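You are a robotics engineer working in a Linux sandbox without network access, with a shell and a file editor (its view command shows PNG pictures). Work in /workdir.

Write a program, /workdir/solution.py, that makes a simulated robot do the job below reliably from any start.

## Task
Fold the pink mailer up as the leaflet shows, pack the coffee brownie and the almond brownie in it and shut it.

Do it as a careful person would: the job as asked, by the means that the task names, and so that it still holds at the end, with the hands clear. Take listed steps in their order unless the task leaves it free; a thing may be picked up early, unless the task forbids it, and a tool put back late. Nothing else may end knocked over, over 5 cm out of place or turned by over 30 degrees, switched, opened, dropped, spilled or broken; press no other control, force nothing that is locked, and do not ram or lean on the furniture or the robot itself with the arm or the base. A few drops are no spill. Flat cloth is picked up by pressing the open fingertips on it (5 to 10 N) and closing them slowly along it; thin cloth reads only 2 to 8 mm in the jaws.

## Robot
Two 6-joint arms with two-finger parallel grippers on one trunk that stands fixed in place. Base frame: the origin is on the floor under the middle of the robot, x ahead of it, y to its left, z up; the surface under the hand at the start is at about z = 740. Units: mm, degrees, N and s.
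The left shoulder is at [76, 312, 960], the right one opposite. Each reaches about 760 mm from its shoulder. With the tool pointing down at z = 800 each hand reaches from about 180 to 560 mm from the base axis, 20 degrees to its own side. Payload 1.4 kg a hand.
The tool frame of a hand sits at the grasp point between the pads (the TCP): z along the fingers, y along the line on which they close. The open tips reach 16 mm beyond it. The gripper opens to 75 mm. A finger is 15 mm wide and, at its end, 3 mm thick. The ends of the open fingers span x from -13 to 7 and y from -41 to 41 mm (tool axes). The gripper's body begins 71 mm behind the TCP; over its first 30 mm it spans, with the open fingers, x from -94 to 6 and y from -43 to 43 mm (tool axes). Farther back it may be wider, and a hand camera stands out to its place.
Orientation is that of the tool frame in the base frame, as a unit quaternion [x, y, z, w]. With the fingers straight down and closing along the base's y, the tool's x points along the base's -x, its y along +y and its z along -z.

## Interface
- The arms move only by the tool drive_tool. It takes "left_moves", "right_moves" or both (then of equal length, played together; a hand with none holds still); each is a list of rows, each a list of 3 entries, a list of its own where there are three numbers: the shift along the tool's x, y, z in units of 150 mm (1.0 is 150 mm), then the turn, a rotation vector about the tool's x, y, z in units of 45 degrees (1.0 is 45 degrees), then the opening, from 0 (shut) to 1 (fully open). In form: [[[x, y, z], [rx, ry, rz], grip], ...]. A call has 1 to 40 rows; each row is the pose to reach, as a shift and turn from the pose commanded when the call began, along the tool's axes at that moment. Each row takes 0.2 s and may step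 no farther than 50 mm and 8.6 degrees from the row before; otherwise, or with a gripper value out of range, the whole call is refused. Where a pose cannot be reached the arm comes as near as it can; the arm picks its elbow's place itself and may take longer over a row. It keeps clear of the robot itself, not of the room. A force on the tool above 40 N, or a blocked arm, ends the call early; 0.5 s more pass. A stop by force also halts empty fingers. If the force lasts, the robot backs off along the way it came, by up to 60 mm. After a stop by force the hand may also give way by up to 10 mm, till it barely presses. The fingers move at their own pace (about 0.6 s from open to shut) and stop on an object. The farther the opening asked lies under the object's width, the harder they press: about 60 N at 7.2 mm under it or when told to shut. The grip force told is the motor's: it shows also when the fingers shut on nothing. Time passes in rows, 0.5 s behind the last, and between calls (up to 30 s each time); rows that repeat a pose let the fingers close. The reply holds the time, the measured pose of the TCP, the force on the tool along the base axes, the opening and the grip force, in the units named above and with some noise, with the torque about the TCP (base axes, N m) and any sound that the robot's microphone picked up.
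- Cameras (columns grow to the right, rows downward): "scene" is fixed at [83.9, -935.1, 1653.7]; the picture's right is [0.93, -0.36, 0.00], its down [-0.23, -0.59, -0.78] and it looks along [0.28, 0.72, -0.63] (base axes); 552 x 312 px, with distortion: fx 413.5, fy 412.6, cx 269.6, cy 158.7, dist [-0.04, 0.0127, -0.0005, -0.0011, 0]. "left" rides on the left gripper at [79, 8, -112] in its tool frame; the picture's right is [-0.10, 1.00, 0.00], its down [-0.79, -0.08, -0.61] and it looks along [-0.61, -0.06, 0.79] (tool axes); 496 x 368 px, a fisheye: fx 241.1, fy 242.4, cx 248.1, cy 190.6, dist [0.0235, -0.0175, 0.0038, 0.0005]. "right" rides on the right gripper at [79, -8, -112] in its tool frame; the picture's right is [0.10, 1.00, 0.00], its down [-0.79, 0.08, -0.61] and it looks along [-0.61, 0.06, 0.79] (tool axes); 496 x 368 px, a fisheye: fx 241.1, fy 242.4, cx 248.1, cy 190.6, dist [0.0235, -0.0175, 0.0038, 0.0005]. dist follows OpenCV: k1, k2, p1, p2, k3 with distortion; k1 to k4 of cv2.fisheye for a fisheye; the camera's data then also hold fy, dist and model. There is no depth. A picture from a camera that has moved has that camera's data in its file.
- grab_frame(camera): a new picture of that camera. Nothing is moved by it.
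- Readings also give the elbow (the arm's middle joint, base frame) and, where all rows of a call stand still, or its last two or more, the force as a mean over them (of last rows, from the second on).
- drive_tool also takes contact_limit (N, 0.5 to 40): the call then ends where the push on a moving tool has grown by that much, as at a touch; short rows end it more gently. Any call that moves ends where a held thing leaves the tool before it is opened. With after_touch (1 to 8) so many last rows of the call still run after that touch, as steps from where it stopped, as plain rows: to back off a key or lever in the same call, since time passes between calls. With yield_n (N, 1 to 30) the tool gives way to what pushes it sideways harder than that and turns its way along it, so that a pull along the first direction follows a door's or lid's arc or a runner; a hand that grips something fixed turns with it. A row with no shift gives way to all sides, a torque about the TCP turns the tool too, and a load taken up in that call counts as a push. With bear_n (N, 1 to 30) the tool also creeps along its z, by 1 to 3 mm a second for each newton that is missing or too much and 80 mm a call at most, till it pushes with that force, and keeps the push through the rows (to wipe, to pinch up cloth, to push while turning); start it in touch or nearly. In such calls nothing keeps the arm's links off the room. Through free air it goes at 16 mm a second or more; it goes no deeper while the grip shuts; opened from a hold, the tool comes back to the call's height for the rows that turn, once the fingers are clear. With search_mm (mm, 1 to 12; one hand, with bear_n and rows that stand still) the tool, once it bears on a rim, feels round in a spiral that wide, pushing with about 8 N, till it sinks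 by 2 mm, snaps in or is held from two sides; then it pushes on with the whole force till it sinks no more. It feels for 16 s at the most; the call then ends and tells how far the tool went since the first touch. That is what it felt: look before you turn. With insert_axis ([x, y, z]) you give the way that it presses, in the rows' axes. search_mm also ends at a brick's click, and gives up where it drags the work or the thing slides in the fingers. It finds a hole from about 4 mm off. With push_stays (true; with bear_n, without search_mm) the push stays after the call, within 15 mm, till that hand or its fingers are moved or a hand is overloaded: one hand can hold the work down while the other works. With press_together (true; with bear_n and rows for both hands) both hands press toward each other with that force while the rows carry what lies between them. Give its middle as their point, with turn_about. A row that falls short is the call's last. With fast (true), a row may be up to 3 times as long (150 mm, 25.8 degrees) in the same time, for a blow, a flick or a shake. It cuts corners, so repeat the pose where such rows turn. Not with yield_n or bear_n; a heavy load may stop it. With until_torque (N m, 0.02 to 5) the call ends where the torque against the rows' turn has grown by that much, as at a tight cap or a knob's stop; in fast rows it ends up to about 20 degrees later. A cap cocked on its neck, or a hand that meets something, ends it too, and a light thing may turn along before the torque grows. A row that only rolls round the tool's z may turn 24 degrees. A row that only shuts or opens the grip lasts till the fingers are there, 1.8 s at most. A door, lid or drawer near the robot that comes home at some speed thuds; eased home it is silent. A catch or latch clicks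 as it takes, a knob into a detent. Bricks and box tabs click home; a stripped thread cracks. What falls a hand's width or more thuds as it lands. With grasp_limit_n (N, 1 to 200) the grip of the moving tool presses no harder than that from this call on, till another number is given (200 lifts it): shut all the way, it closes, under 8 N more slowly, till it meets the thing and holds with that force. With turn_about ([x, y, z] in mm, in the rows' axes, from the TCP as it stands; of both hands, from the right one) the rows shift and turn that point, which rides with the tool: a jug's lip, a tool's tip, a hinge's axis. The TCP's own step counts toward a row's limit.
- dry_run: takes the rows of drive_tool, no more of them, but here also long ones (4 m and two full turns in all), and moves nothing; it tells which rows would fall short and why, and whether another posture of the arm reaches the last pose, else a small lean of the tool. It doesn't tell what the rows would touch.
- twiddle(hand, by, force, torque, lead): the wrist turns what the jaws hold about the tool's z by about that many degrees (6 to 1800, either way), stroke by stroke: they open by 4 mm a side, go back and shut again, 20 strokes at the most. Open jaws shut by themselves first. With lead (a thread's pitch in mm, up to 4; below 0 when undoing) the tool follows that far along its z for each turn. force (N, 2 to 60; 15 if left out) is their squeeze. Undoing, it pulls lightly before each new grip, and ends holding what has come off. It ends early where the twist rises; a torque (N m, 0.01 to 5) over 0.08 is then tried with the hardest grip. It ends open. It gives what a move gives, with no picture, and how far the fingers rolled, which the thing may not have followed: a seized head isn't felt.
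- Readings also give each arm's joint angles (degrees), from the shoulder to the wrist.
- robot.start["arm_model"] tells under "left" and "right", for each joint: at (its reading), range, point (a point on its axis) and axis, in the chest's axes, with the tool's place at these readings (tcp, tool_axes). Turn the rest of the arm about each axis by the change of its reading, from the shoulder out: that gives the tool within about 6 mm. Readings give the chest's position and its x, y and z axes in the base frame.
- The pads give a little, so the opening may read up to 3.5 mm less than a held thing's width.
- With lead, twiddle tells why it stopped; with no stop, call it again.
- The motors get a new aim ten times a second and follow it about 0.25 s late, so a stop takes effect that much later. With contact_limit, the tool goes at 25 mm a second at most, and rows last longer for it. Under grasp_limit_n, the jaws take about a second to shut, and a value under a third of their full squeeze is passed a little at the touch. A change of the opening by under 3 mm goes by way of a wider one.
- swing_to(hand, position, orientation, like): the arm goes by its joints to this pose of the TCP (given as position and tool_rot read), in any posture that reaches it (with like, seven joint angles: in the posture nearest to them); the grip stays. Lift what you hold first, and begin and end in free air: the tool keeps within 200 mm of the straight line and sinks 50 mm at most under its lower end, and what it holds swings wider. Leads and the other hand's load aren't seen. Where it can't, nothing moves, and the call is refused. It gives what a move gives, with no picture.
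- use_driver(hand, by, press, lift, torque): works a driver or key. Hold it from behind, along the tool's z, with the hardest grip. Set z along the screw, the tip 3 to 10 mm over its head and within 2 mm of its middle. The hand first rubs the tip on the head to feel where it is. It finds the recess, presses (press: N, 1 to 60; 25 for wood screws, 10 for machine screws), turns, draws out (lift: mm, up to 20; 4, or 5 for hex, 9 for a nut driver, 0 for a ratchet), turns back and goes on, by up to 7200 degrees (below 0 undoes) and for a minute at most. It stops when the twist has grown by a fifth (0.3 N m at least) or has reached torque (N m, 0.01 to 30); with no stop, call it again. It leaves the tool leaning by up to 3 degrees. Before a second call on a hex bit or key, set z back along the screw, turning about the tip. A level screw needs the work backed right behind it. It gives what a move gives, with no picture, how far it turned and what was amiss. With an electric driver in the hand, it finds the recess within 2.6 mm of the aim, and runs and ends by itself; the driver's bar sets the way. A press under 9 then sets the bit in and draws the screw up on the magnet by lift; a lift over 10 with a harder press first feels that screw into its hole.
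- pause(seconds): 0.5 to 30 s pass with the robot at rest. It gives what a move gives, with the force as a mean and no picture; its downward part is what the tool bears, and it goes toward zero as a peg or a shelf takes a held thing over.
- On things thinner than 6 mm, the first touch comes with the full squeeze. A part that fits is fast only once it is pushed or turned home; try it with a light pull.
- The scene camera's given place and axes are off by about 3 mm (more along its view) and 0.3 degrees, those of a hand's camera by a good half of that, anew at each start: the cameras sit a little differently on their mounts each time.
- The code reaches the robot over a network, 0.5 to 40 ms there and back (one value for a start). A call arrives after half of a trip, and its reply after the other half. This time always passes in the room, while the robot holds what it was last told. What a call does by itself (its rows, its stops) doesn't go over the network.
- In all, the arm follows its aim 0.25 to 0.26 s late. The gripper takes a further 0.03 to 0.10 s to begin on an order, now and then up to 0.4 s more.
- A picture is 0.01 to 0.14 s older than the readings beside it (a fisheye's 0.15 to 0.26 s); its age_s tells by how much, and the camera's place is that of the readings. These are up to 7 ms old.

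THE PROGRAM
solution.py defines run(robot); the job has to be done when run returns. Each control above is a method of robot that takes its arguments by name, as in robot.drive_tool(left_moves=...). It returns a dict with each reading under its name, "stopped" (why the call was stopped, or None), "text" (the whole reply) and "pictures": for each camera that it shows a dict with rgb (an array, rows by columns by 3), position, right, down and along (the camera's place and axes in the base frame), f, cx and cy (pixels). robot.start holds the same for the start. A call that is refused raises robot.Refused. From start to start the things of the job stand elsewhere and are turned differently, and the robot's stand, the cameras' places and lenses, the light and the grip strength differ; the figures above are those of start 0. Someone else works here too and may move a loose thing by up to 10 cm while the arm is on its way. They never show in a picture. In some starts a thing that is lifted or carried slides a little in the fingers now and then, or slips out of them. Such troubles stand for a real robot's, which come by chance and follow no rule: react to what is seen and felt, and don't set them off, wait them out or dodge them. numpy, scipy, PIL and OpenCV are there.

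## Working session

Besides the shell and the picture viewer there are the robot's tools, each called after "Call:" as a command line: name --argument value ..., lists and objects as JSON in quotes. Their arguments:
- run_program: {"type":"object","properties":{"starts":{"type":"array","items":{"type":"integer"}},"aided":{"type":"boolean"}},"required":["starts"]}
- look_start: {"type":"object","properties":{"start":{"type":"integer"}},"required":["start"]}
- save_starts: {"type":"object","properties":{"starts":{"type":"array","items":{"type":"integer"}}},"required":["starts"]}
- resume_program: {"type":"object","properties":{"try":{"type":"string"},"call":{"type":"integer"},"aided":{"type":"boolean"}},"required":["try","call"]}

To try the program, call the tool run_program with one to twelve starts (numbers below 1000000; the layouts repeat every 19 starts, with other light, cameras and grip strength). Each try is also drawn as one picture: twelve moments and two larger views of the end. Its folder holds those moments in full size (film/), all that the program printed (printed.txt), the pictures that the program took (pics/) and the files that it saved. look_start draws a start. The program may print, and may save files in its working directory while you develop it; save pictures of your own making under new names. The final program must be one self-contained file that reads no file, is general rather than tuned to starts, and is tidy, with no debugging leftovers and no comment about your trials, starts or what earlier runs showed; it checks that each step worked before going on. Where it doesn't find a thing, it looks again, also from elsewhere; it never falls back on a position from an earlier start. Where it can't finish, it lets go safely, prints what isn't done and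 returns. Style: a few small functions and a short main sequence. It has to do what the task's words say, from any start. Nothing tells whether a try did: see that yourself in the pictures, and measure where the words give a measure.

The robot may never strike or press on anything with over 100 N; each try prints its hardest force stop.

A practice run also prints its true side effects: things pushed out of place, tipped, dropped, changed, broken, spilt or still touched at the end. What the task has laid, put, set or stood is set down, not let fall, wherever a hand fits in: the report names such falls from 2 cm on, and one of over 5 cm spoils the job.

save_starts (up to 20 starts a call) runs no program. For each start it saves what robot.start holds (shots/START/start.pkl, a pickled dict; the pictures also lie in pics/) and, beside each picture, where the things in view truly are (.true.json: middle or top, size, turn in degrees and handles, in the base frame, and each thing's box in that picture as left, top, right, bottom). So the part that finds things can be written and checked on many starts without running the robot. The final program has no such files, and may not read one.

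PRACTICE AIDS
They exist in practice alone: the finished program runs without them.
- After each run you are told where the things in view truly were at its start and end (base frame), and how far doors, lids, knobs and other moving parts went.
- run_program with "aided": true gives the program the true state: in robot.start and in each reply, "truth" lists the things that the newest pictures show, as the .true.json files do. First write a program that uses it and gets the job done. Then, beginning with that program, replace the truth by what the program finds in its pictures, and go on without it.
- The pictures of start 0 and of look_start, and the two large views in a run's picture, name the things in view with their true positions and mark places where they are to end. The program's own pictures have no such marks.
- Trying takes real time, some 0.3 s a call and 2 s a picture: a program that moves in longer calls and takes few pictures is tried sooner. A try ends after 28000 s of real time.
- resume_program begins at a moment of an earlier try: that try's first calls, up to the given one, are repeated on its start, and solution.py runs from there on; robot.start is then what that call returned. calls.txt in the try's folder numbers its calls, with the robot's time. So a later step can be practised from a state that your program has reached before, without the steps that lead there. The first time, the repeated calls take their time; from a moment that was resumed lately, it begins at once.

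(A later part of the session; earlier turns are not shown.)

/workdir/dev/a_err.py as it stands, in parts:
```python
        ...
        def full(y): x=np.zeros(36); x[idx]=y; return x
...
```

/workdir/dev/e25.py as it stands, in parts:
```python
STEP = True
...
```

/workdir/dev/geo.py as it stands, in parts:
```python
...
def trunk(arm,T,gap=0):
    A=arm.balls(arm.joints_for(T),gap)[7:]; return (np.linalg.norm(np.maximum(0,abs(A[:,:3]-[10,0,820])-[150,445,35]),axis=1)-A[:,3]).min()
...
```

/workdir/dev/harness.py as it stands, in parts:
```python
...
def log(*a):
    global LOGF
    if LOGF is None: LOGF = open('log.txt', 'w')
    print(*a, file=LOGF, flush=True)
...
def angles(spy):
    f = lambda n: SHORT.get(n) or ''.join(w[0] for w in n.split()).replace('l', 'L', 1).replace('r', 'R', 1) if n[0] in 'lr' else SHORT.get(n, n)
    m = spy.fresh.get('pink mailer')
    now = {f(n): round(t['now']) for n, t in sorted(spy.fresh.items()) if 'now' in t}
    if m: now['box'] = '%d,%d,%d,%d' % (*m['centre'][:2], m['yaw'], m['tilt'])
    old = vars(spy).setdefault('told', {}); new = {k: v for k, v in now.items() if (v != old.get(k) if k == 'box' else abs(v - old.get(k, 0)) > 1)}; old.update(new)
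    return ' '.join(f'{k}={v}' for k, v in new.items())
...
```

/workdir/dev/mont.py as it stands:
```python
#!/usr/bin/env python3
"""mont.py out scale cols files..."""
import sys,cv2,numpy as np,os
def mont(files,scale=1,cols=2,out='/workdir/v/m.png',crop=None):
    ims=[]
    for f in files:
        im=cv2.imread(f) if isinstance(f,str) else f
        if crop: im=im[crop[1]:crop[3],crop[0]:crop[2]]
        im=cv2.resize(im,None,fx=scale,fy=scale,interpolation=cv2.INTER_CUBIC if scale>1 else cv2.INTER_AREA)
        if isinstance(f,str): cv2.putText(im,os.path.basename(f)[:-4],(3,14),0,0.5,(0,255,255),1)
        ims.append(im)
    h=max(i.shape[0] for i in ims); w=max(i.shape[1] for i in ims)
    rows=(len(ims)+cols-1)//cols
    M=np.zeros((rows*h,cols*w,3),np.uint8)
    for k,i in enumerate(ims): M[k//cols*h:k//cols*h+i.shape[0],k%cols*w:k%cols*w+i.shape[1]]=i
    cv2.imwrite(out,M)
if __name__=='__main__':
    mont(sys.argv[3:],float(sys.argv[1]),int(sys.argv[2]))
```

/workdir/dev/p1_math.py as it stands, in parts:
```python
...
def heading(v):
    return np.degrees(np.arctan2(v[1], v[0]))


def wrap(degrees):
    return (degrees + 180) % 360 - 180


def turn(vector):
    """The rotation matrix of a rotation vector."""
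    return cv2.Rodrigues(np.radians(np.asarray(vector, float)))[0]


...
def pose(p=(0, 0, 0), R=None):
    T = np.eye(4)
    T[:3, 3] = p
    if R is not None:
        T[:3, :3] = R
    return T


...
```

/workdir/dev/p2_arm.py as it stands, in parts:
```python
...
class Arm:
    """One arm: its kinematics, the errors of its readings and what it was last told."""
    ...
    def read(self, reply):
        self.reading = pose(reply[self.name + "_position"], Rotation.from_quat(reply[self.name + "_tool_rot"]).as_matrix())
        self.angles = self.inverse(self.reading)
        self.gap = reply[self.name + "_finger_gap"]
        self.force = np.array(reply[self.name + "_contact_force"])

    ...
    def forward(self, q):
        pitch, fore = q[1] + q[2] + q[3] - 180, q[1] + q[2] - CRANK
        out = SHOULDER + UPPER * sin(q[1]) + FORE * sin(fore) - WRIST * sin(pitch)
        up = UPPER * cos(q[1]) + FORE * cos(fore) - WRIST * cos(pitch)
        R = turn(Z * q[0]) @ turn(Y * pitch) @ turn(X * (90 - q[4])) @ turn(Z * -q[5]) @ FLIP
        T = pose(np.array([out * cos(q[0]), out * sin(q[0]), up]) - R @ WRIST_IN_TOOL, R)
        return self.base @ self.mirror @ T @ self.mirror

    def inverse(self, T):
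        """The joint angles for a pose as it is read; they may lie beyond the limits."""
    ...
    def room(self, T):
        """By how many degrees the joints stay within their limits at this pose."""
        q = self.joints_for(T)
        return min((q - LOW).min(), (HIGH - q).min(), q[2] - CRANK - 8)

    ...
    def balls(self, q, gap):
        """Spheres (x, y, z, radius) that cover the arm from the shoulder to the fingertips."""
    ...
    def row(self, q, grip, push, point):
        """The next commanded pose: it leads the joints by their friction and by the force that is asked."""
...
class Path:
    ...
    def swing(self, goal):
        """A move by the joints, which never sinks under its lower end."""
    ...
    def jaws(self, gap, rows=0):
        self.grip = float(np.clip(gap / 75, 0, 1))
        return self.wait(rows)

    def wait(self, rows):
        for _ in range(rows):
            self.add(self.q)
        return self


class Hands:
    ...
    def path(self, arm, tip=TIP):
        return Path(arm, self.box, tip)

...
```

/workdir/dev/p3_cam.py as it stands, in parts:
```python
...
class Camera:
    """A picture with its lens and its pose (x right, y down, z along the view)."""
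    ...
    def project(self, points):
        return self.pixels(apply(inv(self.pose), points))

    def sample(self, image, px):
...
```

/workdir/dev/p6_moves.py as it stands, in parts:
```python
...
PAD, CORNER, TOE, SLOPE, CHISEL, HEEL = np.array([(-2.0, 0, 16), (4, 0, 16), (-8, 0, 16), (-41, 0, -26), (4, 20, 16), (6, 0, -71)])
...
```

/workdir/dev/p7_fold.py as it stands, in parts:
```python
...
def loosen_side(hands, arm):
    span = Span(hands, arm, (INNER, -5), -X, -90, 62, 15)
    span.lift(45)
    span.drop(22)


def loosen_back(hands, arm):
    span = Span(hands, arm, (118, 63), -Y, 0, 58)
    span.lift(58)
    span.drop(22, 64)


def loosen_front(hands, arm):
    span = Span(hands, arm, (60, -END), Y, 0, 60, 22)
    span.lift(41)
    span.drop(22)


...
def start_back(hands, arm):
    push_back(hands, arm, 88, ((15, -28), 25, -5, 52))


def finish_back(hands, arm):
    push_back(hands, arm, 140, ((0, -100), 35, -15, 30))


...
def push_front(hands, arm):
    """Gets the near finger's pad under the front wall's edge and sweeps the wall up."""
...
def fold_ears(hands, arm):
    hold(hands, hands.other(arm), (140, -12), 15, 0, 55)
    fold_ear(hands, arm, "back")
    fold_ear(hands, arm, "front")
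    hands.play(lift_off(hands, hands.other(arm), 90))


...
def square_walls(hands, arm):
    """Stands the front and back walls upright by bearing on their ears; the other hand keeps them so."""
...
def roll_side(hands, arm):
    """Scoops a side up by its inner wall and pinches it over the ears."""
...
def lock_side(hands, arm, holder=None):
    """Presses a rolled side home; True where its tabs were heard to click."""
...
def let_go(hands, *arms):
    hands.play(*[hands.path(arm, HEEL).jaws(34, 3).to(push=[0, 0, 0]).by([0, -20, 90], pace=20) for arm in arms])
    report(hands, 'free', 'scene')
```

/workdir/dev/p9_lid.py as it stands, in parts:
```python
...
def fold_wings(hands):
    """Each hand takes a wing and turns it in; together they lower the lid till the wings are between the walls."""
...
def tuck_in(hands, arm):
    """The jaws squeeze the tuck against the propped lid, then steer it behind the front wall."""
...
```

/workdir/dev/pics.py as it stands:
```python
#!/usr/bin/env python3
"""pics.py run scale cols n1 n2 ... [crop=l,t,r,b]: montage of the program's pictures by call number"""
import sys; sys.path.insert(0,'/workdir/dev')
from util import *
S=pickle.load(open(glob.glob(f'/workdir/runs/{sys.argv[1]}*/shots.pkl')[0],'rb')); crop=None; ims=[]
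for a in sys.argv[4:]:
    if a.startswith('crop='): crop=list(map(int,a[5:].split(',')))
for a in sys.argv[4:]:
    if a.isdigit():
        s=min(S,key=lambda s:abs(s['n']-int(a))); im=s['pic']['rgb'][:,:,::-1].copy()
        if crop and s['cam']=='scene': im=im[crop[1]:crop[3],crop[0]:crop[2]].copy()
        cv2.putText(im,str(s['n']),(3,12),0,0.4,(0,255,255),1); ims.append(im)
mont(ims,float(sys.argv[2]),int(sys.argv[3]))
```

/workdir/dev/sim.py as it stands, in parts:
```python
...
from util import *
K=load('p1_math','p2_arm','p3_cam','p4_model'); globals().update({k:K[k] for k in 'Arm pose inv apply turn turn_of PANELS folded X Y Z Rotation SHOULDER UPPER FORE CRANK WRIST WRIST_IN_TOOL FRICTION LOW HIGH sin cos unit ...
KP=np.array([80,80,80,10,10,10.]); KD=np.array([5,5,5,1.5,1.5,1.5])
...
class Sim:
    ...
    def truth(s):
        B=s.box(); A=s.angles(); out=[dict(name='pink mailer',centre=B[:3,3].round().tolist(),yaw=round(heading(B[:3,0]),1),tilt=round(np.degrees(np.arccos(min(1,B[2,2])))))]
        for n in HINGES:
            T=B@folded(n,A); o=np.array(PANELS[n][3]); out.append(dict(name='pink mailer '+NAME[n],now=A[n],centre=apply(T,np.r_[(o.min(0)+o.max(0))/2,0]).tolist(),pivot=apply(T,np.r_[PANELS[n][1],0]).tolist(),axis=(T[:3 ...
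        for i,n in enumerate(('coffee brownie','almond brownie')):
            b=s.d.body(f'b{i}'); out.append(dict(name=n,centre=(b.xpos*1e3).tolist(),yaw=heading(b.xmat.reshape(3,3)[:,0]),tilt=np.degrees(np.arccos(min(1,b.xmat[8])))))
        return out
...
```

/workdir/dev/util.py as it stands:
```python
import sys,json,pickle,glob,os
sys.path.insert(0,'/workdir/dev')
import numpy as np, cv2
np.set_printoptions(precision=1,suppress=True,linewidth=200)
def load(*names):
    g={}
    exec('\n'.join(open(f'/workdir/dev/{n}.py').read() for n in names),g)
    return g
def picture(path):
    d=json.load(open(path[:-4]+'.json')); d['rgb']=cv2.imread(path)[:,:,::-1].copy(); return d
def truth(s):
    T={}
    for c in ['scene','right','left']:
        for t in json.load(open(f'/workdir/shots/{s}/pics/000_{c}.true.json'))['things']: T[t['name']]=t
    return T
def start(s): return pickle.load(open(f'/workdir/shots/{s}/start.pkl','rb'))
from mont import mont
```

View /workdir/v/m.png

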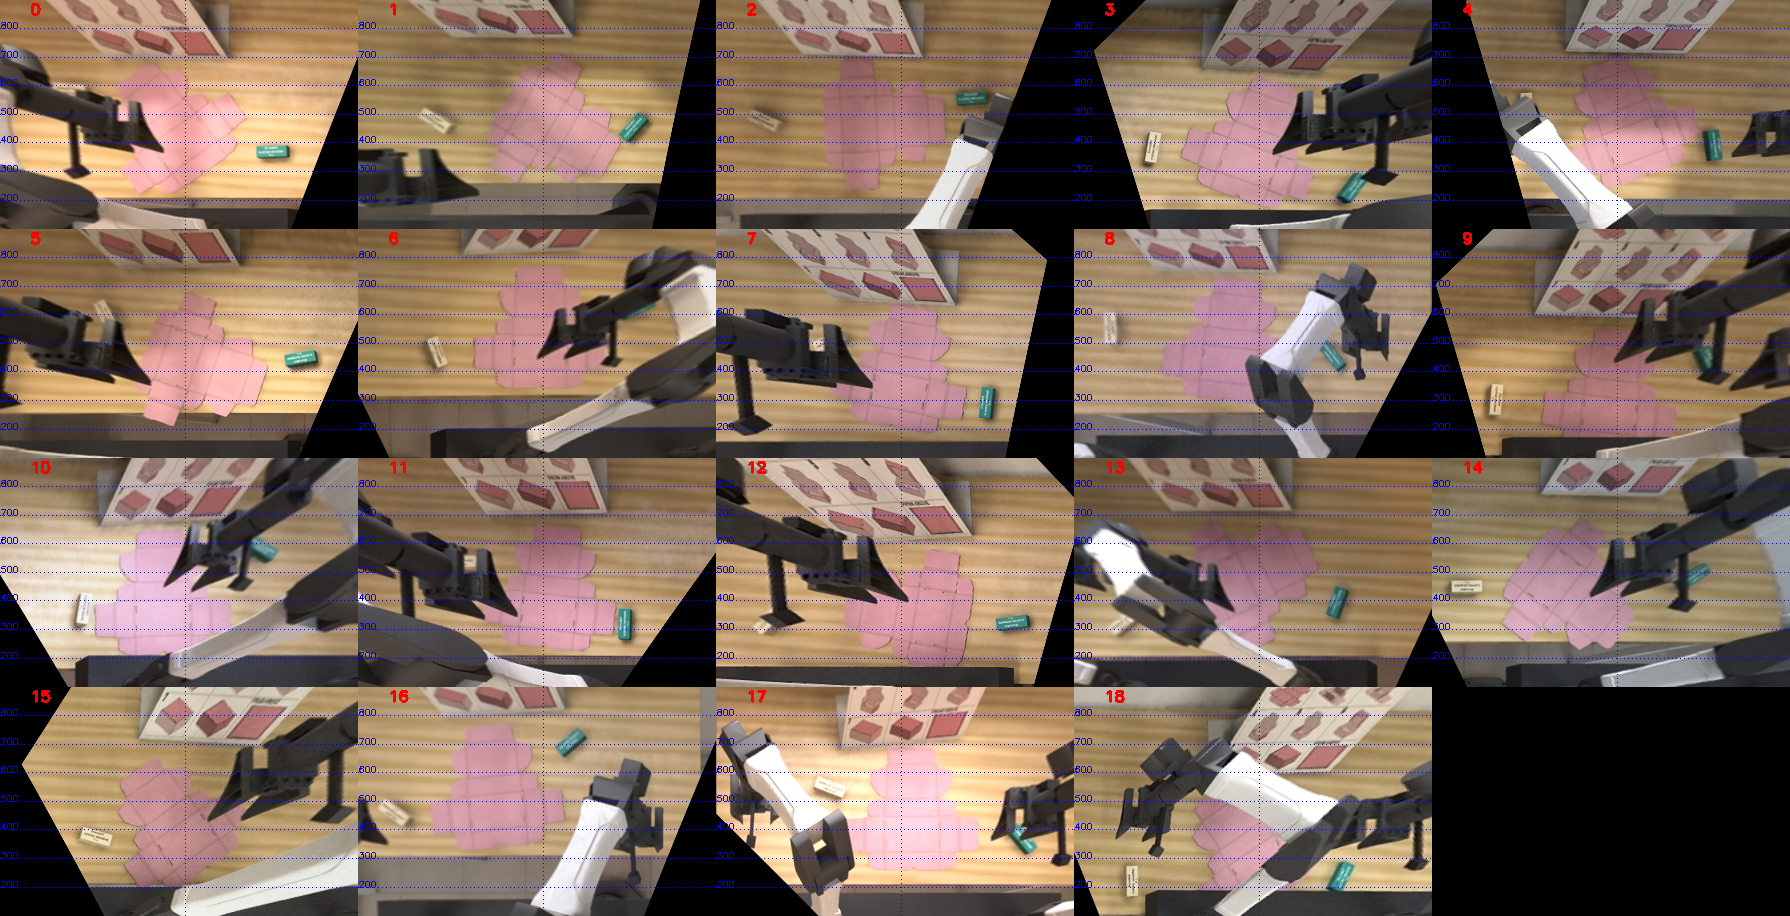

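```bash
cd /workdir; cat > /tmp/q1.py <<'E'
import sys; sys.path.insert(0,'/workdir/dev')
from util import *
for s in range(19):
    st=start(s); p=st['pictures']['scene']; print(s,np.round(p['position']),np.round(p['along'],2),p['rgb'].shape,round(p['f']),st['pictures']['left']['rgb'].shape,round(st['pictures']['left']['f']),np.round(st['chest position']),np.round(st['left_position']),np.round(st['right_position']))
for r in sorted(glob.glob('runs/*/shots.pkl')):
    S=pickle.load(open(r,'rb')); h=[(s['n'],s['cam'][0]) for s in S if s['cam']!='scene']
    if h: print(r,len(S),h[:14])
E
python3 /tmp/q1.py; python3 dev/pics.py 005 0.8 4 5 8 11 14 17 20 28 31; cat dev/e16.py dev/e19.py dev/e23.py dev/e24.py dev/e14.py dev/e13.py
```

```text
0 [  84. -935. 1654.] [ 0.3  0.7 -0.6] (312, 552, 3) 414 (368, 496, 3) 241 [  0.   0. 960.] [317. 531. 952.] [ 303. -138.  982.]
1 [ 322. -697. 1432.] [ 0.1  0.7 -0.7] (312, 552, 3) 301 (368, 496, 3) 241 [ -0.  -0. 960.] [316. 538. 953.] [ 262.  -77. 1013.]
2 [ 230. -521. 1658.] [ 0.2  0.6 -0.8] (312, 552, 3) 331 (368, 496, 3) 241 [ -0.   0. 960.] [257. 588. 952.] [ 298. -404.  948.]
3 [ 112.  720. 1483.] [ 0.2 -0.7 -0.7] (312, 552, 3) 375 (368, 496, 3) 241 [  0.   0. 960.] [ 284.  177. 1013.] [324. -70. 951.]
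4 [ 242.  657. 1653.] [ 0.2 -0.6 -0.8] (312, 552, 3) 414 (368, 496, 3) 241 [  0.  -0. 960.] [337. 509. 952.] [ 338. -202.  950.]
5 [ 153. -779. 1391.] [ 0.3  0.7 -0.6] (312, 552, 3) 359 (368, 496, 3) 241 [  0.  -0. 960.] [ 270.  453. 1014.] [ 294. -155.  987.]
6 [-113. 1256. 1858.] [ 0.4 -0.7 -0.6] (312, 552, 3) 414 (368, 496, 3) 241 [ -0.  -0. 960.] [347. 186. 950.] [ 268. -458.  972.]
7 [ 192. -682. 1436.] [ 0.1  0.7 -0.7] (312, 552, 3) 361 (368, 496, 3) 241 [ -0.  -0. 960.] [331. 516. 951.] [ 294. -157. 1018.]
8 [ -11. -738. 1897.] [ 0.3  0.6 -0.8] (312, 552, 3) 392 (368, 496, 3) 241 [ -0.   0. 960.] [220. 508. 992.] [ 368. -456.  950.]
9 [ 110.  770. 1458.] [ 0.2 -0.7 -0.7] (312, 552, 3) 362 (368, 496, 3) 241 [ -0.  -0. 960.] [337. 206. 976.] [268. -54. 989.]
10 [-114.  932. 1615.] [ 0.4 -0.7 -0.6] (312, 552, 3) 414 (368, 496, 3) 241 [ -0.   0. 960.] [313. 241. 950.] [ 369. -453.  952.]
11 [  77. -621. 1475.] [ 0.4  0.6 -0.7] (312, 552, 3) 376 (368, 496, 3) 241 [ -0.  -0. 960.] [377. 182. 951.] [ 248. -112. 1019.]
12 [ 143. -816. 1372.] [ 0.2  0.7 -0.6] (312, 552, 3) 368 (368, 496, 3) 241 [  0.  -0. 960.] [363. 464. 952.] [ 316. -235.  951.]
13 [ -166. -1055.  2013.] [ 0.3  0.7 -0.7] (312, 552, 3) 414 (368, 496, 3) 241 [ -0.   0. 960.] [345. 260. 951.] [269. -46. 974.]
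14 [  15. 1095. 1677.] [ 0.3 -0.7 -0.6] (312, 552, 3) 414 (368, 496, 3) 241 [  0.  -0. 960.] [ 309.  342. 1018.] [ 308. -373.  947.]
15 [  29.  697. 1357.] [ 0.4 -0.7 -0.6] (312, 552, 3) 395 (368, 496, 3) 241 [  0.  -0. 960.] [306. 126. 951.] [ 263. -459.  990.]
16 [ 221. -515. 1614.] [ 0.2  0.5 -0.8] (312, 552, 3) 299 (368, 496, 3) 241 [ -0.   0. 960.] [328. 346. 950.] [ 303. -389.  947.]
17 [  22.  453. 1727.] [ 0.4 -0.4 -0.8] (312, 552, 3) 377 (368, 496, 3) 241 [ -0.  -0. 960.] [347. 489. 952.] [ 288. -169.  990.]
18 [ -88. 1031. 1789.] [ 0.3 -0.7 -0.7] (312, 552, 3) 414 (368, 496, 3) 241 [ -0.   0. 960.] [293. 557. 952.] [268. -58. 950.]
runs/005_start17/shots.pkl 14 [(6, 'l'), (11, 'l'), (14, 'l'), (18, 'l'), (21, 'l'), (24, 'l'), (30, 'r'), (34, 'r'), (37, 'r'), (40, 'r'), (43, 'r'), (46, 'r'), (52, 'l'), (55, 'l')]
runs/006_start17/shots.pkl 12 [(52, 'l'), (57, 'l'), (61, 'r'), (63, 'r'), (65, 'r'), (67, 'r'), (69, 'r'), (71, 'r'), (73, 'r'), (76, 'r'), (78, 'r')]
runs/007_start17/shots.pkl 3 [(58, 'r'), (60, 'r'), (62, 'r')]
runs/008_start17/shots.pkl 17 [(57, 'r'), (59, 'r'), (61, 'r'), (63, 'r'), (70, 'r'), (72, 'r'), (74, 'r'), (76, 'r'), (83, 'r'), (85, 'r'), (87, 'r'), (89, 'r'), (93, 'r'), (95, 'r')]
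runs/009_start17/shots.pkl 7 [(57, 'r'), (59, 'r'), (61, 'r'), (63, 'r'), (65, 'r'), (67, 'r')]
runs/010_start17/shots.pkl 7 [(54, 'r'), (56, 'r'), (58, 'r'), (60, 'r'), (62, 'r'), (64, 'r'), (66, 'r')]
runs/011_start17/shots.pkl 10 [(56, 'r'), (58, 'r'), (60, 'r'), (62, 'r'), (68, 'r'), (70, 'r'), (72, 'r'), (76, 'r'), (78, 'r'), (80, 'r')]
runs/012_start17/shots.pkl 29 [(54, 'r'), (56, 'r'), (58, 'r'), (60, 'r'), (62, 'r'), (64, 'r'), (66, 'r'), (68, 'r'), (70, 'r'), (76, 'r'), (78, 'r'), (80, 'r'), (82, 'r'), (84, 'r')]
runs/013_start17/shots.pkl 17 [(53, 'r'), (55, 'r'), (61, 'r'), (64, 'r'), (66, 'r'), (73, 'r'), (76, 'r'), (78, 'r'), (85, 'r'), (90, 'r'), (92, 'r'), (99, 'r'), (106, 'r'), (108, 'r')]
runs/014_start17/shots.pkl 18 [(55, 'r'), (58, 'r'), (64, 'r'), (66, 'r'), (68, 'r'), (70, 'r'), (72, 'r'), (74, 'r'), (76, 'r'), (78, 'r'), (80, 'r'), (82, 'r'), (84, 'r'), (86, 'r')]
runs/015_start17/shots.pkl 10 [(55, 'r'), (58, 'r'), (69, 'l'), (71, 'l'), (73, 'l'), (75, 'l'), (77, 'l'), (79, 'l'), (81, 'l'), (83, 'l')]
runs/016_start17/shots.pkl 10 [(55, 'r'), (62, 'r')]
runs/017_start17/shots.pkl 12 [(55, 'r'), (59, 'r')]
runs/018_start17/shots.pkl 25 [(112, 'l')]
runs/020_start17/shots.pkl 61 [(53, 'l'), (57, 'l'), (67, 'r'), (71, 'r'), (80, 'r'), (84, 'r'), (132, 'r'), (136, 'r')]
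runs/022_start17/shots.pkl 10 [(145, 'r'), (149, 'r')]
runs/023_start17/shots.pkl 26 [(158, 'r'), (160, 'r'), (162, 'r'), (164, 'r'), (166, 'r'), (168, 'r'), (170, 'r'), (172, 'r'), (174, 'r'), (176, 'r'), (178, 'r'), (180, 'r'), (182, 'r'), (184, 'r')]
runs/025_start17/shots.pkl 7 [(214, 'r'), (215, 'l')]
runs/026_start17/shots.pkl 23 [(213, 'r'), (214, 'l'), (247, 'r')]
runs/027_start17/shots.pkl 17 [(218, 'r')]
runs/028_start17/shots.pkl 10 [(231, 'r')]
runs/029_start17/shots.pkl 22 [(252, 'r')]
runs/030_start17/shots.pkl 8 [(223, 'r')]
runs/031_start17/shots.pkl 10 [(229, 'r')]
runs/032_start17/shots.pkl 12 [(233, 'r')]
runs/033_start17/shots.pkl 11 [(231, 'r')]
runs/034_start17/shots.pkl 9 [(227, 'r')]
STEP = 0
def need(ok):
    if not ok: raise NotDone('step failed')
def experiment(hands):
    L, R = hands.both; locate(hands)
    push_front(hands, R); locate(hands); need(hands.angles['front'] > 58)
    checkpoint(hands, 'front')
    fold_ears(hands, R); locate(hands); need(min(hands.angles['front ear', 1], hands.angles['back ear', 1]) > 65)
    checkpoint(hands, 'earsR')
    fold_ears(hands, L); locate(hands); need(min(hands.angles['front ear', -1], hands.angles['back ear', -1]) > 65)
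    checkpoint(hands, 'ears')
    roll_side(hands, R); locate(hands)
    checkpoint(hands, 'sideR')
def need(ok):
    if not ok: raise NotDone('step failed')
def experiment(hands):
    L, R = hands.both
    roll_side(hands, R); need(lock_side(hands, R, L)); locate(hands); checkpoint(hands, 'sideR')
    roll_side(hands, L); checkpoint(hands, 'rolledL'); need(lock_side(hands, L))
    let_go(hands, L, R); park(hands, L, R); locate(hands)
    checkpoint(hands, 'box')
STEP = True
def brownie(hands, name):
    hands.look('scene'); t = hands.robot.truth[name + ' brownie']; c = t.get('centre') or t['top']
    log(name, {k: t[k] for k in t if k not in ('name', 'box', 'size')}, 'in box', ints(apply(inv(hands.box), c)))
    return pose([c[0], c[1], 740], turn(Z * t['yaw']))
def experiment(hands):
    L, R = hands.both
    for arm, name, v in ((R, 'almond', 25), (L, 'coffee', -22)):
        locate(hands); b = brownie(hands, name); log(grasp_of(arm, b)[1])
        if not pick(hands, arm, b): return
        put(hands, arm, v); park(hands, arm); locate(hands); brownie(hands, name)
    checkpoint(hands, 'packed')
    fold_wings(hands); checkpoint(hands, 'wings')
STEP = True
def experiment(hands):
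    L, R = hands.both
    tuck_in(hands, R); park(hands, L, R); locate(hands); checkpoint(hands, 'shut')
STEP = 'creep'
def need(ok):
    if not ok: raise NotDone('step failed')
def experiment(hands):
    L, R = hands.both; locate(hands)
    finish_back(hands, R); locate(hands); need(hands.angles['back'] > 62)
    park(hands, L, R)
    checkpoint(hands, 'back')
    drag(hands, pose([440, 0, 0]) @ ROBOT, [(-130, -10), (130, -10)]); park(hands, L); locate(hands)
    if 'sim' in globals(): sim.set(angles={**sim.angles(), 'front': 15})
    else: loosen_front(hands, R)
    locate(hands); need(hands.angles['front'] > 10)
    checkpoint(hands, 'front0')
    push_front(hands, R); locate(hands); need(hands.angles['front'] > 62)
    checkpoint(hands, 'front')
    fold_ears(hands, R); locate(hands); need(min(hands.angles['front ear', 1], hands.angles['back ear', 1]) > 70)
    checkpoint(hands, 'earsR')
    fold_ears(hands, L); locate(hands); need(min(hands.angles['front ear', -1], hands.angles['back ear', -1]) > 70)
    checkpoint(hands, 'ears')
    roll_side(hands, R); locate(hands)
    checkpoint(hands, 'sideR')
DRY = globals().get('DRY'); STEP = True
def park(hands, arm): return Path(arm).swing(spot([400, 300, 190]))
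def experiment(hands):
    L, R = hands.both
    loosen_side(hands, L); locate(hands)
    hands.play(hands.path(L).by(Z * 60).swing(spot([260, -20, 140])))
    loosen_side(hands, R); locate(hands)
    loosen_back(hands, R); locate(hands)
    hands.play(hands.path(R).by(Z * 40))
    start_back(hands, R); locate(hands)
    checkpoint(hands, 'start')
    goal = pose([410, 0, 0]) @ ROBOT
    drag(hands, goal, [(-130, -10), (130, -10)]); locate(hands, goal)
    checkpoint(hands, 'drag')
    finish_back(hands, R); locate(hands)
    checkpoint(hands, 'back')
    hands.play(hands.path(L).swing(spot([200, -20, 140])))
    loosen_front(hands, R); locate(hands)
    checkpoint(hands, 'front0')
    push_front(hands, R); locate(hands)
    checkpoint(hands, 'front')
    fold_ears(hands, R); locate(hands)
    checkpoint(hands, 'earsR')
    fold_ears(hands, L); locate(hands)
    checkpoint(hands, 'ears')
```

View /workdir/v/m.png

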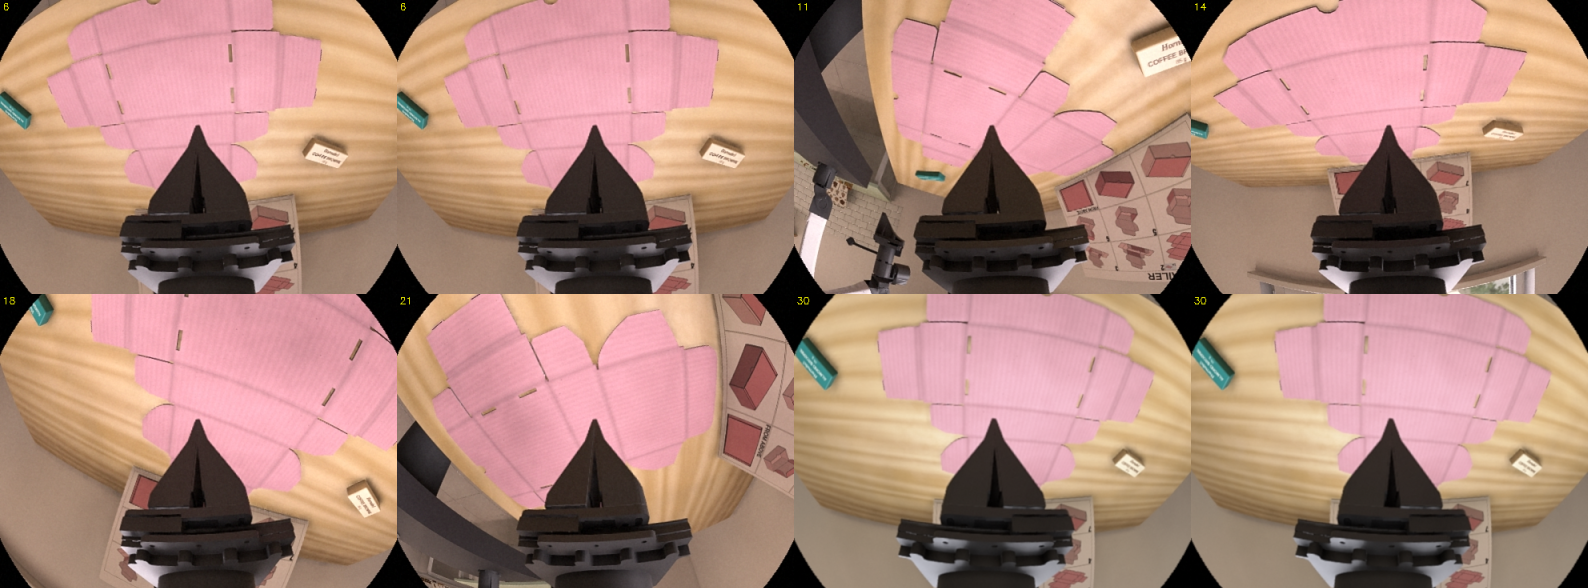

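```bash
cd /workdir; cat > /tmp/q2.py <<'E'
import sys; sys.path.insert(0,'/workdir/dev')
from geo import *
exec(open('/workdir/dev/p6_moves.py').read())
for s in range(19):
    T=truth(s); st=start(s); A={1:Arm(st,'right'),-1:Arm(st,'left')}; out=f'{s:2d} '
    m=T['pink mailer']; out+=f"box {m['centre'][0]:.0f},{m['centre'][1]:.0f},{m['yaw']:.0f} "
    for n,k in(('almond',1),('coffee',-1)):
        t=T.get(n+' brownie')
        if not t: out+=f'| {n} unseen '; continue
        c=t.get('centre') or t['top']; a=A[k]; d=np.array(c[:2])-a.base[:2,3]
        best=[]
        for lean in(0,15,30,45):
            r=[]
            for cam in(0,180):
                for sg in(1,-1):
                    P=[pose([c[0],c[1],750+up],turn(Z*(t['yaw']+cam))@turn(Y*lean*sg)@np.diag([1.,-1,-1]))@pose(-PAD) for up in(0,30)]
                    r.append(min(min(a.room(p) for p in P),trunk(a,P[0],75)-25))
            best.append(max(r))
        out+=f"| {c[0]:4.0f},{c[1]:4.0f} rho{np.linalg.norm(d):4.0f} off{abs(wrap(2*(t['yaw']-heading(d))))/2:3.0f} room {np.round(best).astype(int)} "
    print(out)
print([ (k,{a:b for a,b in v.items() if a not in('box','name')}) for k,v in truth(17).items() if 'mailer' not in k])
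E
python3 /tmp/q2.py
```

```text
 0 box 400,2,-54 |  368,-315 rho 308 off 85 room [37 46 46 39] |  579, 377 rho 524 off 79 room [13 18 20 20] 
 1 box 492,25,150 |  454,-319 rho 395 off 39 room [36 54 52 40] |  476, 356 rho 420 off 48 room [32 49 61 47] 
 2 box 471,151,-177 |  557,-247 rho 500 off 88 room [20 20 17  8] |  480, 472 rho 454 off 44 room [24 45 63 50] 
 3 box 332,41,-109 |  248,-312 rho 189 off 33 room [-7 26 30 16] |  382, 381 rho 332 off 24 room [44 47 32 18] 
 4 box 408,-47,-69 |  397,-311 rho 337 off  9 room [43 48 31 16] |  520, 332 rho 461 off  2 room [19 49 64 46] 
 5 box 449,18,162 |  445,-410 rho 401 off 64 room [37 47 46 41] |  590, 251 rho 532 off 32 room [-8 24 55 59] 
 6 box 459,5,-90 |  607,-328 rho 548 off 64 room [-8  7 24 38] |  455, 380 rho 403 off 10 room [33 57 48 32] 
 7 box 331,7,-101 |  292,-304 rho 232 off  5 room [14 37 20  3] |  500, 230 rho 445 off 56 room [28 43 56 44] 
 8 box 425,100,-96 |  453,-261 rho 395 off 32 room [35 56 50 37] |  547, 496 rho 525 off 20 room [-8 31 62 68] 
 9 box 249,32,-97 |  431,-300 rho 371 off 26 room [39 58 42 28] |  300, 433 rho 275 off 34 room [21 34 18  0] 
10 box 333,102,-88 |  562,-213 rho 510 off 48 room [-8 32 52 48] |  358, 381 rho 309 off 24 room [47 41 18  3] 
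11 box 362,-17,-96 |  318,-287 rho 258 off  4 room [37 33 16 -2] |  528, 272 rho 469 off 87 room [27 28 24 15] 
12 box 337,-119,-9 |  318,-401 rho 277 off 62 room [45 41 30 32] |  323, 410 rho 285 off 68 room [46 42 35 28] 
13 box 454,100,-154 |  392,-272 rho 333 off 25 room [44 48 32 19] |  322, 466 rho 310 off 83 room [39 45 44 41] 
14 box 475,228,143 |  480,-241 rho 424 off 64 room [33 44 47 41] |  444, 541 rho 453 off 59 room [26 41 53 43] 
15 box 359,0,-55 |  550,-306 rho 490 off  6 room [-8 43 71 55] |  364, 326 rho 305 off 69 room [49 44 37 39] 
16 box 463,158,-84 |  698,-103 rho 668 off 67 room [-8 -8 -8 -8] |  456, 499 rho 443 off 26 room [25 50 62 46] 
17 box 384,-31,-90 |  364,-406 rho 322 off 59 room [47 47 40 36] |  540, 257 rho 482 off 74 room [21 30 35 31] 
18 box 282,-2,-55 |  238,-272 rho 180 off 36 room [-15  16  31  18] |  220, 457 rho 224 off 43 room [-13   5  28  13] 
[('coffee brownie', {'centre': [540.0, 257.0, 750.0], 'size': [105.0, 40.0, 20.0], 'yaw': 69.0, 'tilt': 0, 'foot_top_z': [740.0, 760.0]}), ('almond brownie', {'centre': [364.0, -406.0, 750.0], 'size': [105.0, 40.0, 20.0], 'yaw': -140.0, 'tilt': 0, 'foot_top_z': [740.0, 760.0]})]
```

```bash
cd /workdir; cat > dev/chain.py <<'E'
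"""kinematic dry run of single steps: trunk, limit, arm-arm clearance, leaflet need, and the low zone"""
import sys,glob; sys.path.insert(0,'/workdir/dev')
from util import *
def program(extra=''):
    G={}; exec(compile(''.join(open(f).read() for f in sorted(glob.glob('/workdir/dev/p[0-9]*_*.py')))+extra,'prog','exec'),G)
    G.update(STEP=False,report=lambda *a,**k:None,log=lambda *a:None); return G
class Fake:
    start=start(17)
def rig(G):
    H=G['Hands']; W={}
    def reset(): W.clear(); W.update(told=999,arms=999,trunk=999,limit=99,far=0,table=99,low=[],t=0,at={})
    def play(self,*paths,**o):
        n=max(len(p.rows) for p in paths)
        for p in paths: p.wait(n-len(p.rows))
        f=sys._getframe(1)
        while f.f_code.co_name in('place','play','<lambda>'): f=f.f_back
        for i in range(n):
            for p in paths:
                a=p.arm; a.told=a.inverse(a.row(*p.rows[i])); a.angles=a.q; a.gap=a.grip*75; a.reading=a.forward(a.q)
            lim=min(min((p.arm.q-G['LOW']).min(),(G['HIGH']-p.arm.q).min(),p.arm.q[2]-21) for p in paths); v=dict(limit=lim)
            if i%2==0 or i==n-1:
                B=[a.balls(a.q,a.grip*75) for a in self.both]; A=np.vstack([b[7:] for b in B])
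                v.update(told=G['clearance'](*[a.balls(getattr(a,'told',a.q),a.grip*75) for a in self.both]),arms=G['clearance'](*B),
                   trunk=(np.linalg.norm(np.maximum(0,abs(A[:,:3]-[10,0,820])-[150,445,35]),axis=1)-A[:,3]).min(),table=(A[:,2]-A[:,3]-740)[A[:,3]>3].min())
                W['far']=max(W['far'],(A[:,0]+A[:,3]/.875-(A[:,2]-740)*.554).max()); W['low'].append(A[A[:,2]-A[:,3]<772])
            for k in v:
                if v[k]<W[k]: W[k]=v[k]; W['at'][k]=f'{f.f_code.co_name}:{f.f_lineno-f.f_code.co_firstlineno}.{i}/{n}'
        W['t']+=n*.2+.5; self.heard='click'
        return True
    H.play=play; H.place=lambda self,*p,**k: play(self,*p); G['Arm'].felt=lambda a:a.push
    def fresh(x,y,yaw,angles):
        h=H(Fake); h.box=G['pose']([x,y,741.5],G['turn'](G['Z']*yaw)); h.angles={n:angles.get(n,angles.get(n[0],0)) for n in G['PANELS']}
        reset(); h.play(*[G['Path'](a).jaws(0).swing(G['leaning']([180,390,210],15)) for a in h.both]); reset(); return h
    return fresh,W
def line(W,x):
    low=np.vstack(W['low']); y=(abs(low[:,1])+low[:,3]).max() if len(low) else 0
    return f"far+{W['far']-x:.0f} low|y|{y:.0f} t{W['t']:.0f} "+' '.join(f"{k}={W[k]:.0f}@{W['at'][k]}" for k,l in dict(told=14,arms=10,trunk=30,limit=.5,table=2).items() if W[k]<l)
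A0={}; A1=dict(back=19); A2=dict(back=45,inner=18); A3=dict(back=72,lid=-8,inner=18); A4={**A3,'front':15}; A5={**A3,'front':72}; A6={**A3,'front':62,'back':58,'front ear':85,'back ear':85}
A7={**A6,'front':85,'back':85,'outer':90,'rim':88,'inner':92,'lid':-11}
E
cat > /tmp/c1.py <<'E'
import sys; sys.path.insert(0,'/workdir/dev')
from chain import *
G=program(); fresh,W=rig(G); globals().update(G)
steps=[('side',A0,lambda h:loosen_side(h,h.right),(270,300,330,360)),('lback',A0,lambda h:loosen_back(h,h.right),(255,270,300,330,360,480)),('sback',A1,lambda h:start_back(h,h.right),(255,270,300,330,360,480)),
('fback',A2,lambda h:finish_back(h,h.right),(340,370,400,450,480)),('lfront',A3,lambda h:loosen_front(h,h.right),(370,400,430,480)),('pfront',A4,lambda h:push_front(h,h.right),(370,400,430,480)),
('ears',A5,lambda h:fold_ears(h,h.right),(370,400,430,480)),('sideR',A6,lambda h:(square_walls(h,h.right),roll_side(h,h.right),lock_side(h,h.right,h.left),roll_side(h,h.left),lock_side(h,h.left),let_go(h,*h.both)),(370,400,430,450,480)),
('lid',A7,lambda h:(fold_wings(h),tuck_in(h,h.right)),(430,450,470,490))]
for n,A,f,xs in steps:
    for x in xs:
        for yaw in((-90,-65) if x<320 and n!='side' else(-90,)):
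            h=fresh(x,0,yaw,A); f(h); print(n,x,yaw,line(W,x))
E
python3 /tmp/c1.py
```

```text
side 270 -90 far+39 low|y|245 t20 trunk=-19@lift:3.0/9
side 300 -90 far+39 low|y|245 t20 trunk=7@drop:5.6/10
side 330 -90 far+39 low|y|245 t20 
side 360 -90 far+39 low|y|245 t20 
lback 255 -90 far+132 low|y|125 t20 trunk=-14@lift:6.24/26
lback 255 -65 far+171 low|y|118 t20 trunk=13@lift:6.24/26
lback 270 -90 far+132 low|y|125 t20 trunk=0@lift:6.24/26
lback 270 -65 far+171 low|y|118 t20 trunk=19@lift:6.24/26
lback 300 -90 far+132 low|y|125 t20 trunk=29@lift:6.24/26
lback 300 -65 far+171 low|y|118 t20 
lback 330 -90 far+132 low|y|125 t20 
lback 360 -90 far+132 low|y|125 t20 
lback 480 -90 far+108 low|y|137 t25 limit=-7@lift:2.7/11
sback 255 -90 far+237 low|y|404 t25 trunk=9@push_back:26.0/8
sback 255 -65 far+395 low|y|309 t25 trunk=-18@push_back:26.0/8 limit=-7@push_back:14.11/18 table=-23@push_back:25.20/25
sback 270 -90 far+237 low|y|404 t25 trunk=24@push_back:26.6/8
sback 270 -65 far+380 low|y|309 t24 trunk=-3@push_back:26.0/8 limit=-7@push_back:14.11/18 table=-21@push_back:25.20/25
sback 300 -90 far+237 low|y|329 t25 
sback 300 -65 far+349 low|y|309 t24 trunk=27@hold:5.0/13 limit=-7@push_back:14.11/18 table=-18@push_back:25.20/25
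sback 330 -90 far+236 low|y|329 t25 
sback 360 -90 far+236 low|y|329 t25 
sback 480 -90 far+195 low|y|313 t25 limit=-7@push_back:14.17/23
fback 340 -90 far+220 low|y|415 t27 trunk=16@push_back:26.0/8
fback 370 -90 far+219 low|y|317 t27 
fback 400 -90 far+218 low|y|317 t27 
fback 450 -90 far+206 low|y|317 t27 limit=-7@push_back:14.18/24
fback 480 -90 far+196 low|y|314 t27 limit=-7@push_back:14.18/24
lfront 370 -90 far+61 low|y|83 t18 
lfront 400 -90 far+62 low|y|83 t18 
lfront 430 -90 far+63 low|y|83 t17 
lfront 480 -90 far+81 low|y|75 t19 limit=-7@lift:6.17/19 table=-7@lift:6.18/19
pfront 370 -90 far+40 low|y|73 t23 trunk=-1@push_front:7.2/4
pfront 400 -90 far+40 low|y|73 t23 trunk=29@push_front:7.2/4
pfront 430 -90 far+40 low|y|73 t23 
pfront 480 -90 far+40 low|y|73 t23 
ears 370 -90 far+157 low|y|198 t34 trunk=-19@fold_ear:15.2/28
ears 400 -90 far+157 low|y|198 t34 trunk=10@fold_ear:15.2/28
ears 430 -90 far+157 low|y|198 t34 
ears 480 -90 far+148 low|y|198 t34 limit=-7@fold_ear:11.16/19
sideR 370 -90 far+66 low|y|389 t64 limit=0@square_walls:12.33/36
sideR 400 -90 far+66 low|y|389 t64 limit=0@square_walls:12.34/36
sideR 430 -90 far+66 low|y|389 t64 limit=0@square_walls:12.35/36
sideR 450 -90 far+66 low|y|389 t63 
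sideR 480 -90 far+66 low|y|389 t63 
lid 430 -90 far+37 low|y|115 t59 
lid 450 -90 far+37 low|y|115 t59 
lid 470 -90 far+37 low|y|115 t59 
lid 490 -90 far+38 low|y|115 t59 limit=-7@fold_wings:3.9/10
```

```bash
cd /workdir; cat > /tmp/c2.py <<'E'
import sys; sys.path.insert(0,'/workdir/dev')
from chain import *
G=program(); fresh,W=rig(G); globals().update(G)
def zone(n):
    low=np.vstack(W['low']); print(f'{n:14s}',' '.join(f"{max([0]+[abs(y)+r for x,y,z,r in low if abs(x-b)<r+20]):4.0f}" for b in range(180,700,40)),line(W,h.box[0,3]))
print(' '*14,' '.join(f'{b:4d}' for b in range(180,700,40)))
for x,yaw in((310,-55),(320,-50),(315,-90),(428,-90)): h=fresh(x,0,yaw,A0); loosen_back(h,h.right); zone(f'lback{x},{yaw}')
for x in(283,330,428): h=fresh(x,0,-90,A1); start_back(h,h.right); zone(f'sback{x}')
for x in(365,428): h=fresh(x,0,-90,A2); finish_back(h,h.right); zone(f'fback{x}')
h=fresh(432,0,-90,A6); roll_side(h,h.right); zone('roll')
E
python3 /tmp/c2.py
cat > /tmp/r3.py <<'E'
import sys; sys.path.insert(0,'/workdir/dev')
from util import *
G=load('p1_math','p2_arm','p3_cam','p4_model'); Camera=G['Camera']
ims=[]
for s in range(19):
    cam=Camera(start(s)['pictures']['scene']); k=5
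    x=np.arange(950,50,-k); y=np.arange(850,-850,-k); P=np.stack([*np.meshgrid(x,y,indexing='ij'),np.full((len(x),len(y)),741.)],-1)
    im=cam.sample(cam.rgb,cam.project(P)); L=np.log(im.astype(np.float32)+12); yel=L[...,1]-L[...,2]; red=L[...,0]-L[...,1]
    v=np.clip(np.dstack([128-yel*500,128+yel*0,128+red*500]),0,255).astype(np.uint8); v[im.max(2)<50]=0
    v=np.clip(100+yel*400,0,255).astype(np.uint8); v=cv2.applyColorMap(v,cv2.COLORMAP_TURBO); v[im.max(2)<30]=0
    for gx in range(200,900,200): r=int((950-gx)/k); v[r,::4]=0
    for gy in(-500,0,500): v[::4,int((850-gy)/k)]=0
    cv2.putText(v,str(s),(30,14),0,0.5,(255,255,255),2); ims.append(v)
mont(ims,1,5)
E
python3 /tmp/r3.py
```

```text
                180  220  260  300  340  380  420  460  500  540  580  620  660
lback310,-55      0    0    0   44  109  109   95   37   33    0    0    0    0 far+178 low|y|109 t20 
lback320,-50      0    0    0    0   84  104  103   63   23    0    0    0    0 far+179 low|y|104 t20 
lback315,-90      0    0    0  125  125  124  124  124    0    0    0    0    0 far+132 low|y|125 t20 
lback428,-90      0    0    0    0    0    0  125  125  124  124  124    0    0 far+132 low|y|125 t20 limit=0@lift:2.6/10
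sback283          0   23   28   28  201  323  327  329  329  306    0    0    0 far+237 low|y|329 t25 
sback330          0    0   23    0   28  200  323  325  329  329  318    0    0 far+236 low|y|329 t25 
sback428          0    0    0    0    0   23   28  198  202  325  327  329  317 far+225 low|y|329 t25 limit=-7@push_back:14.17/23
fback365          0    0   19   19    0    0  201  313  317  317  306    0    0 far+219 low|y|317 t27 
fback428          0    0    0   15   19    0    0  198  311  315  317  317    0 far+218 low|y|317 t27 
roll              0    0    0    0    0    0  379  382  389    0    0    0    0 far+66 low|y|389 t13 
```

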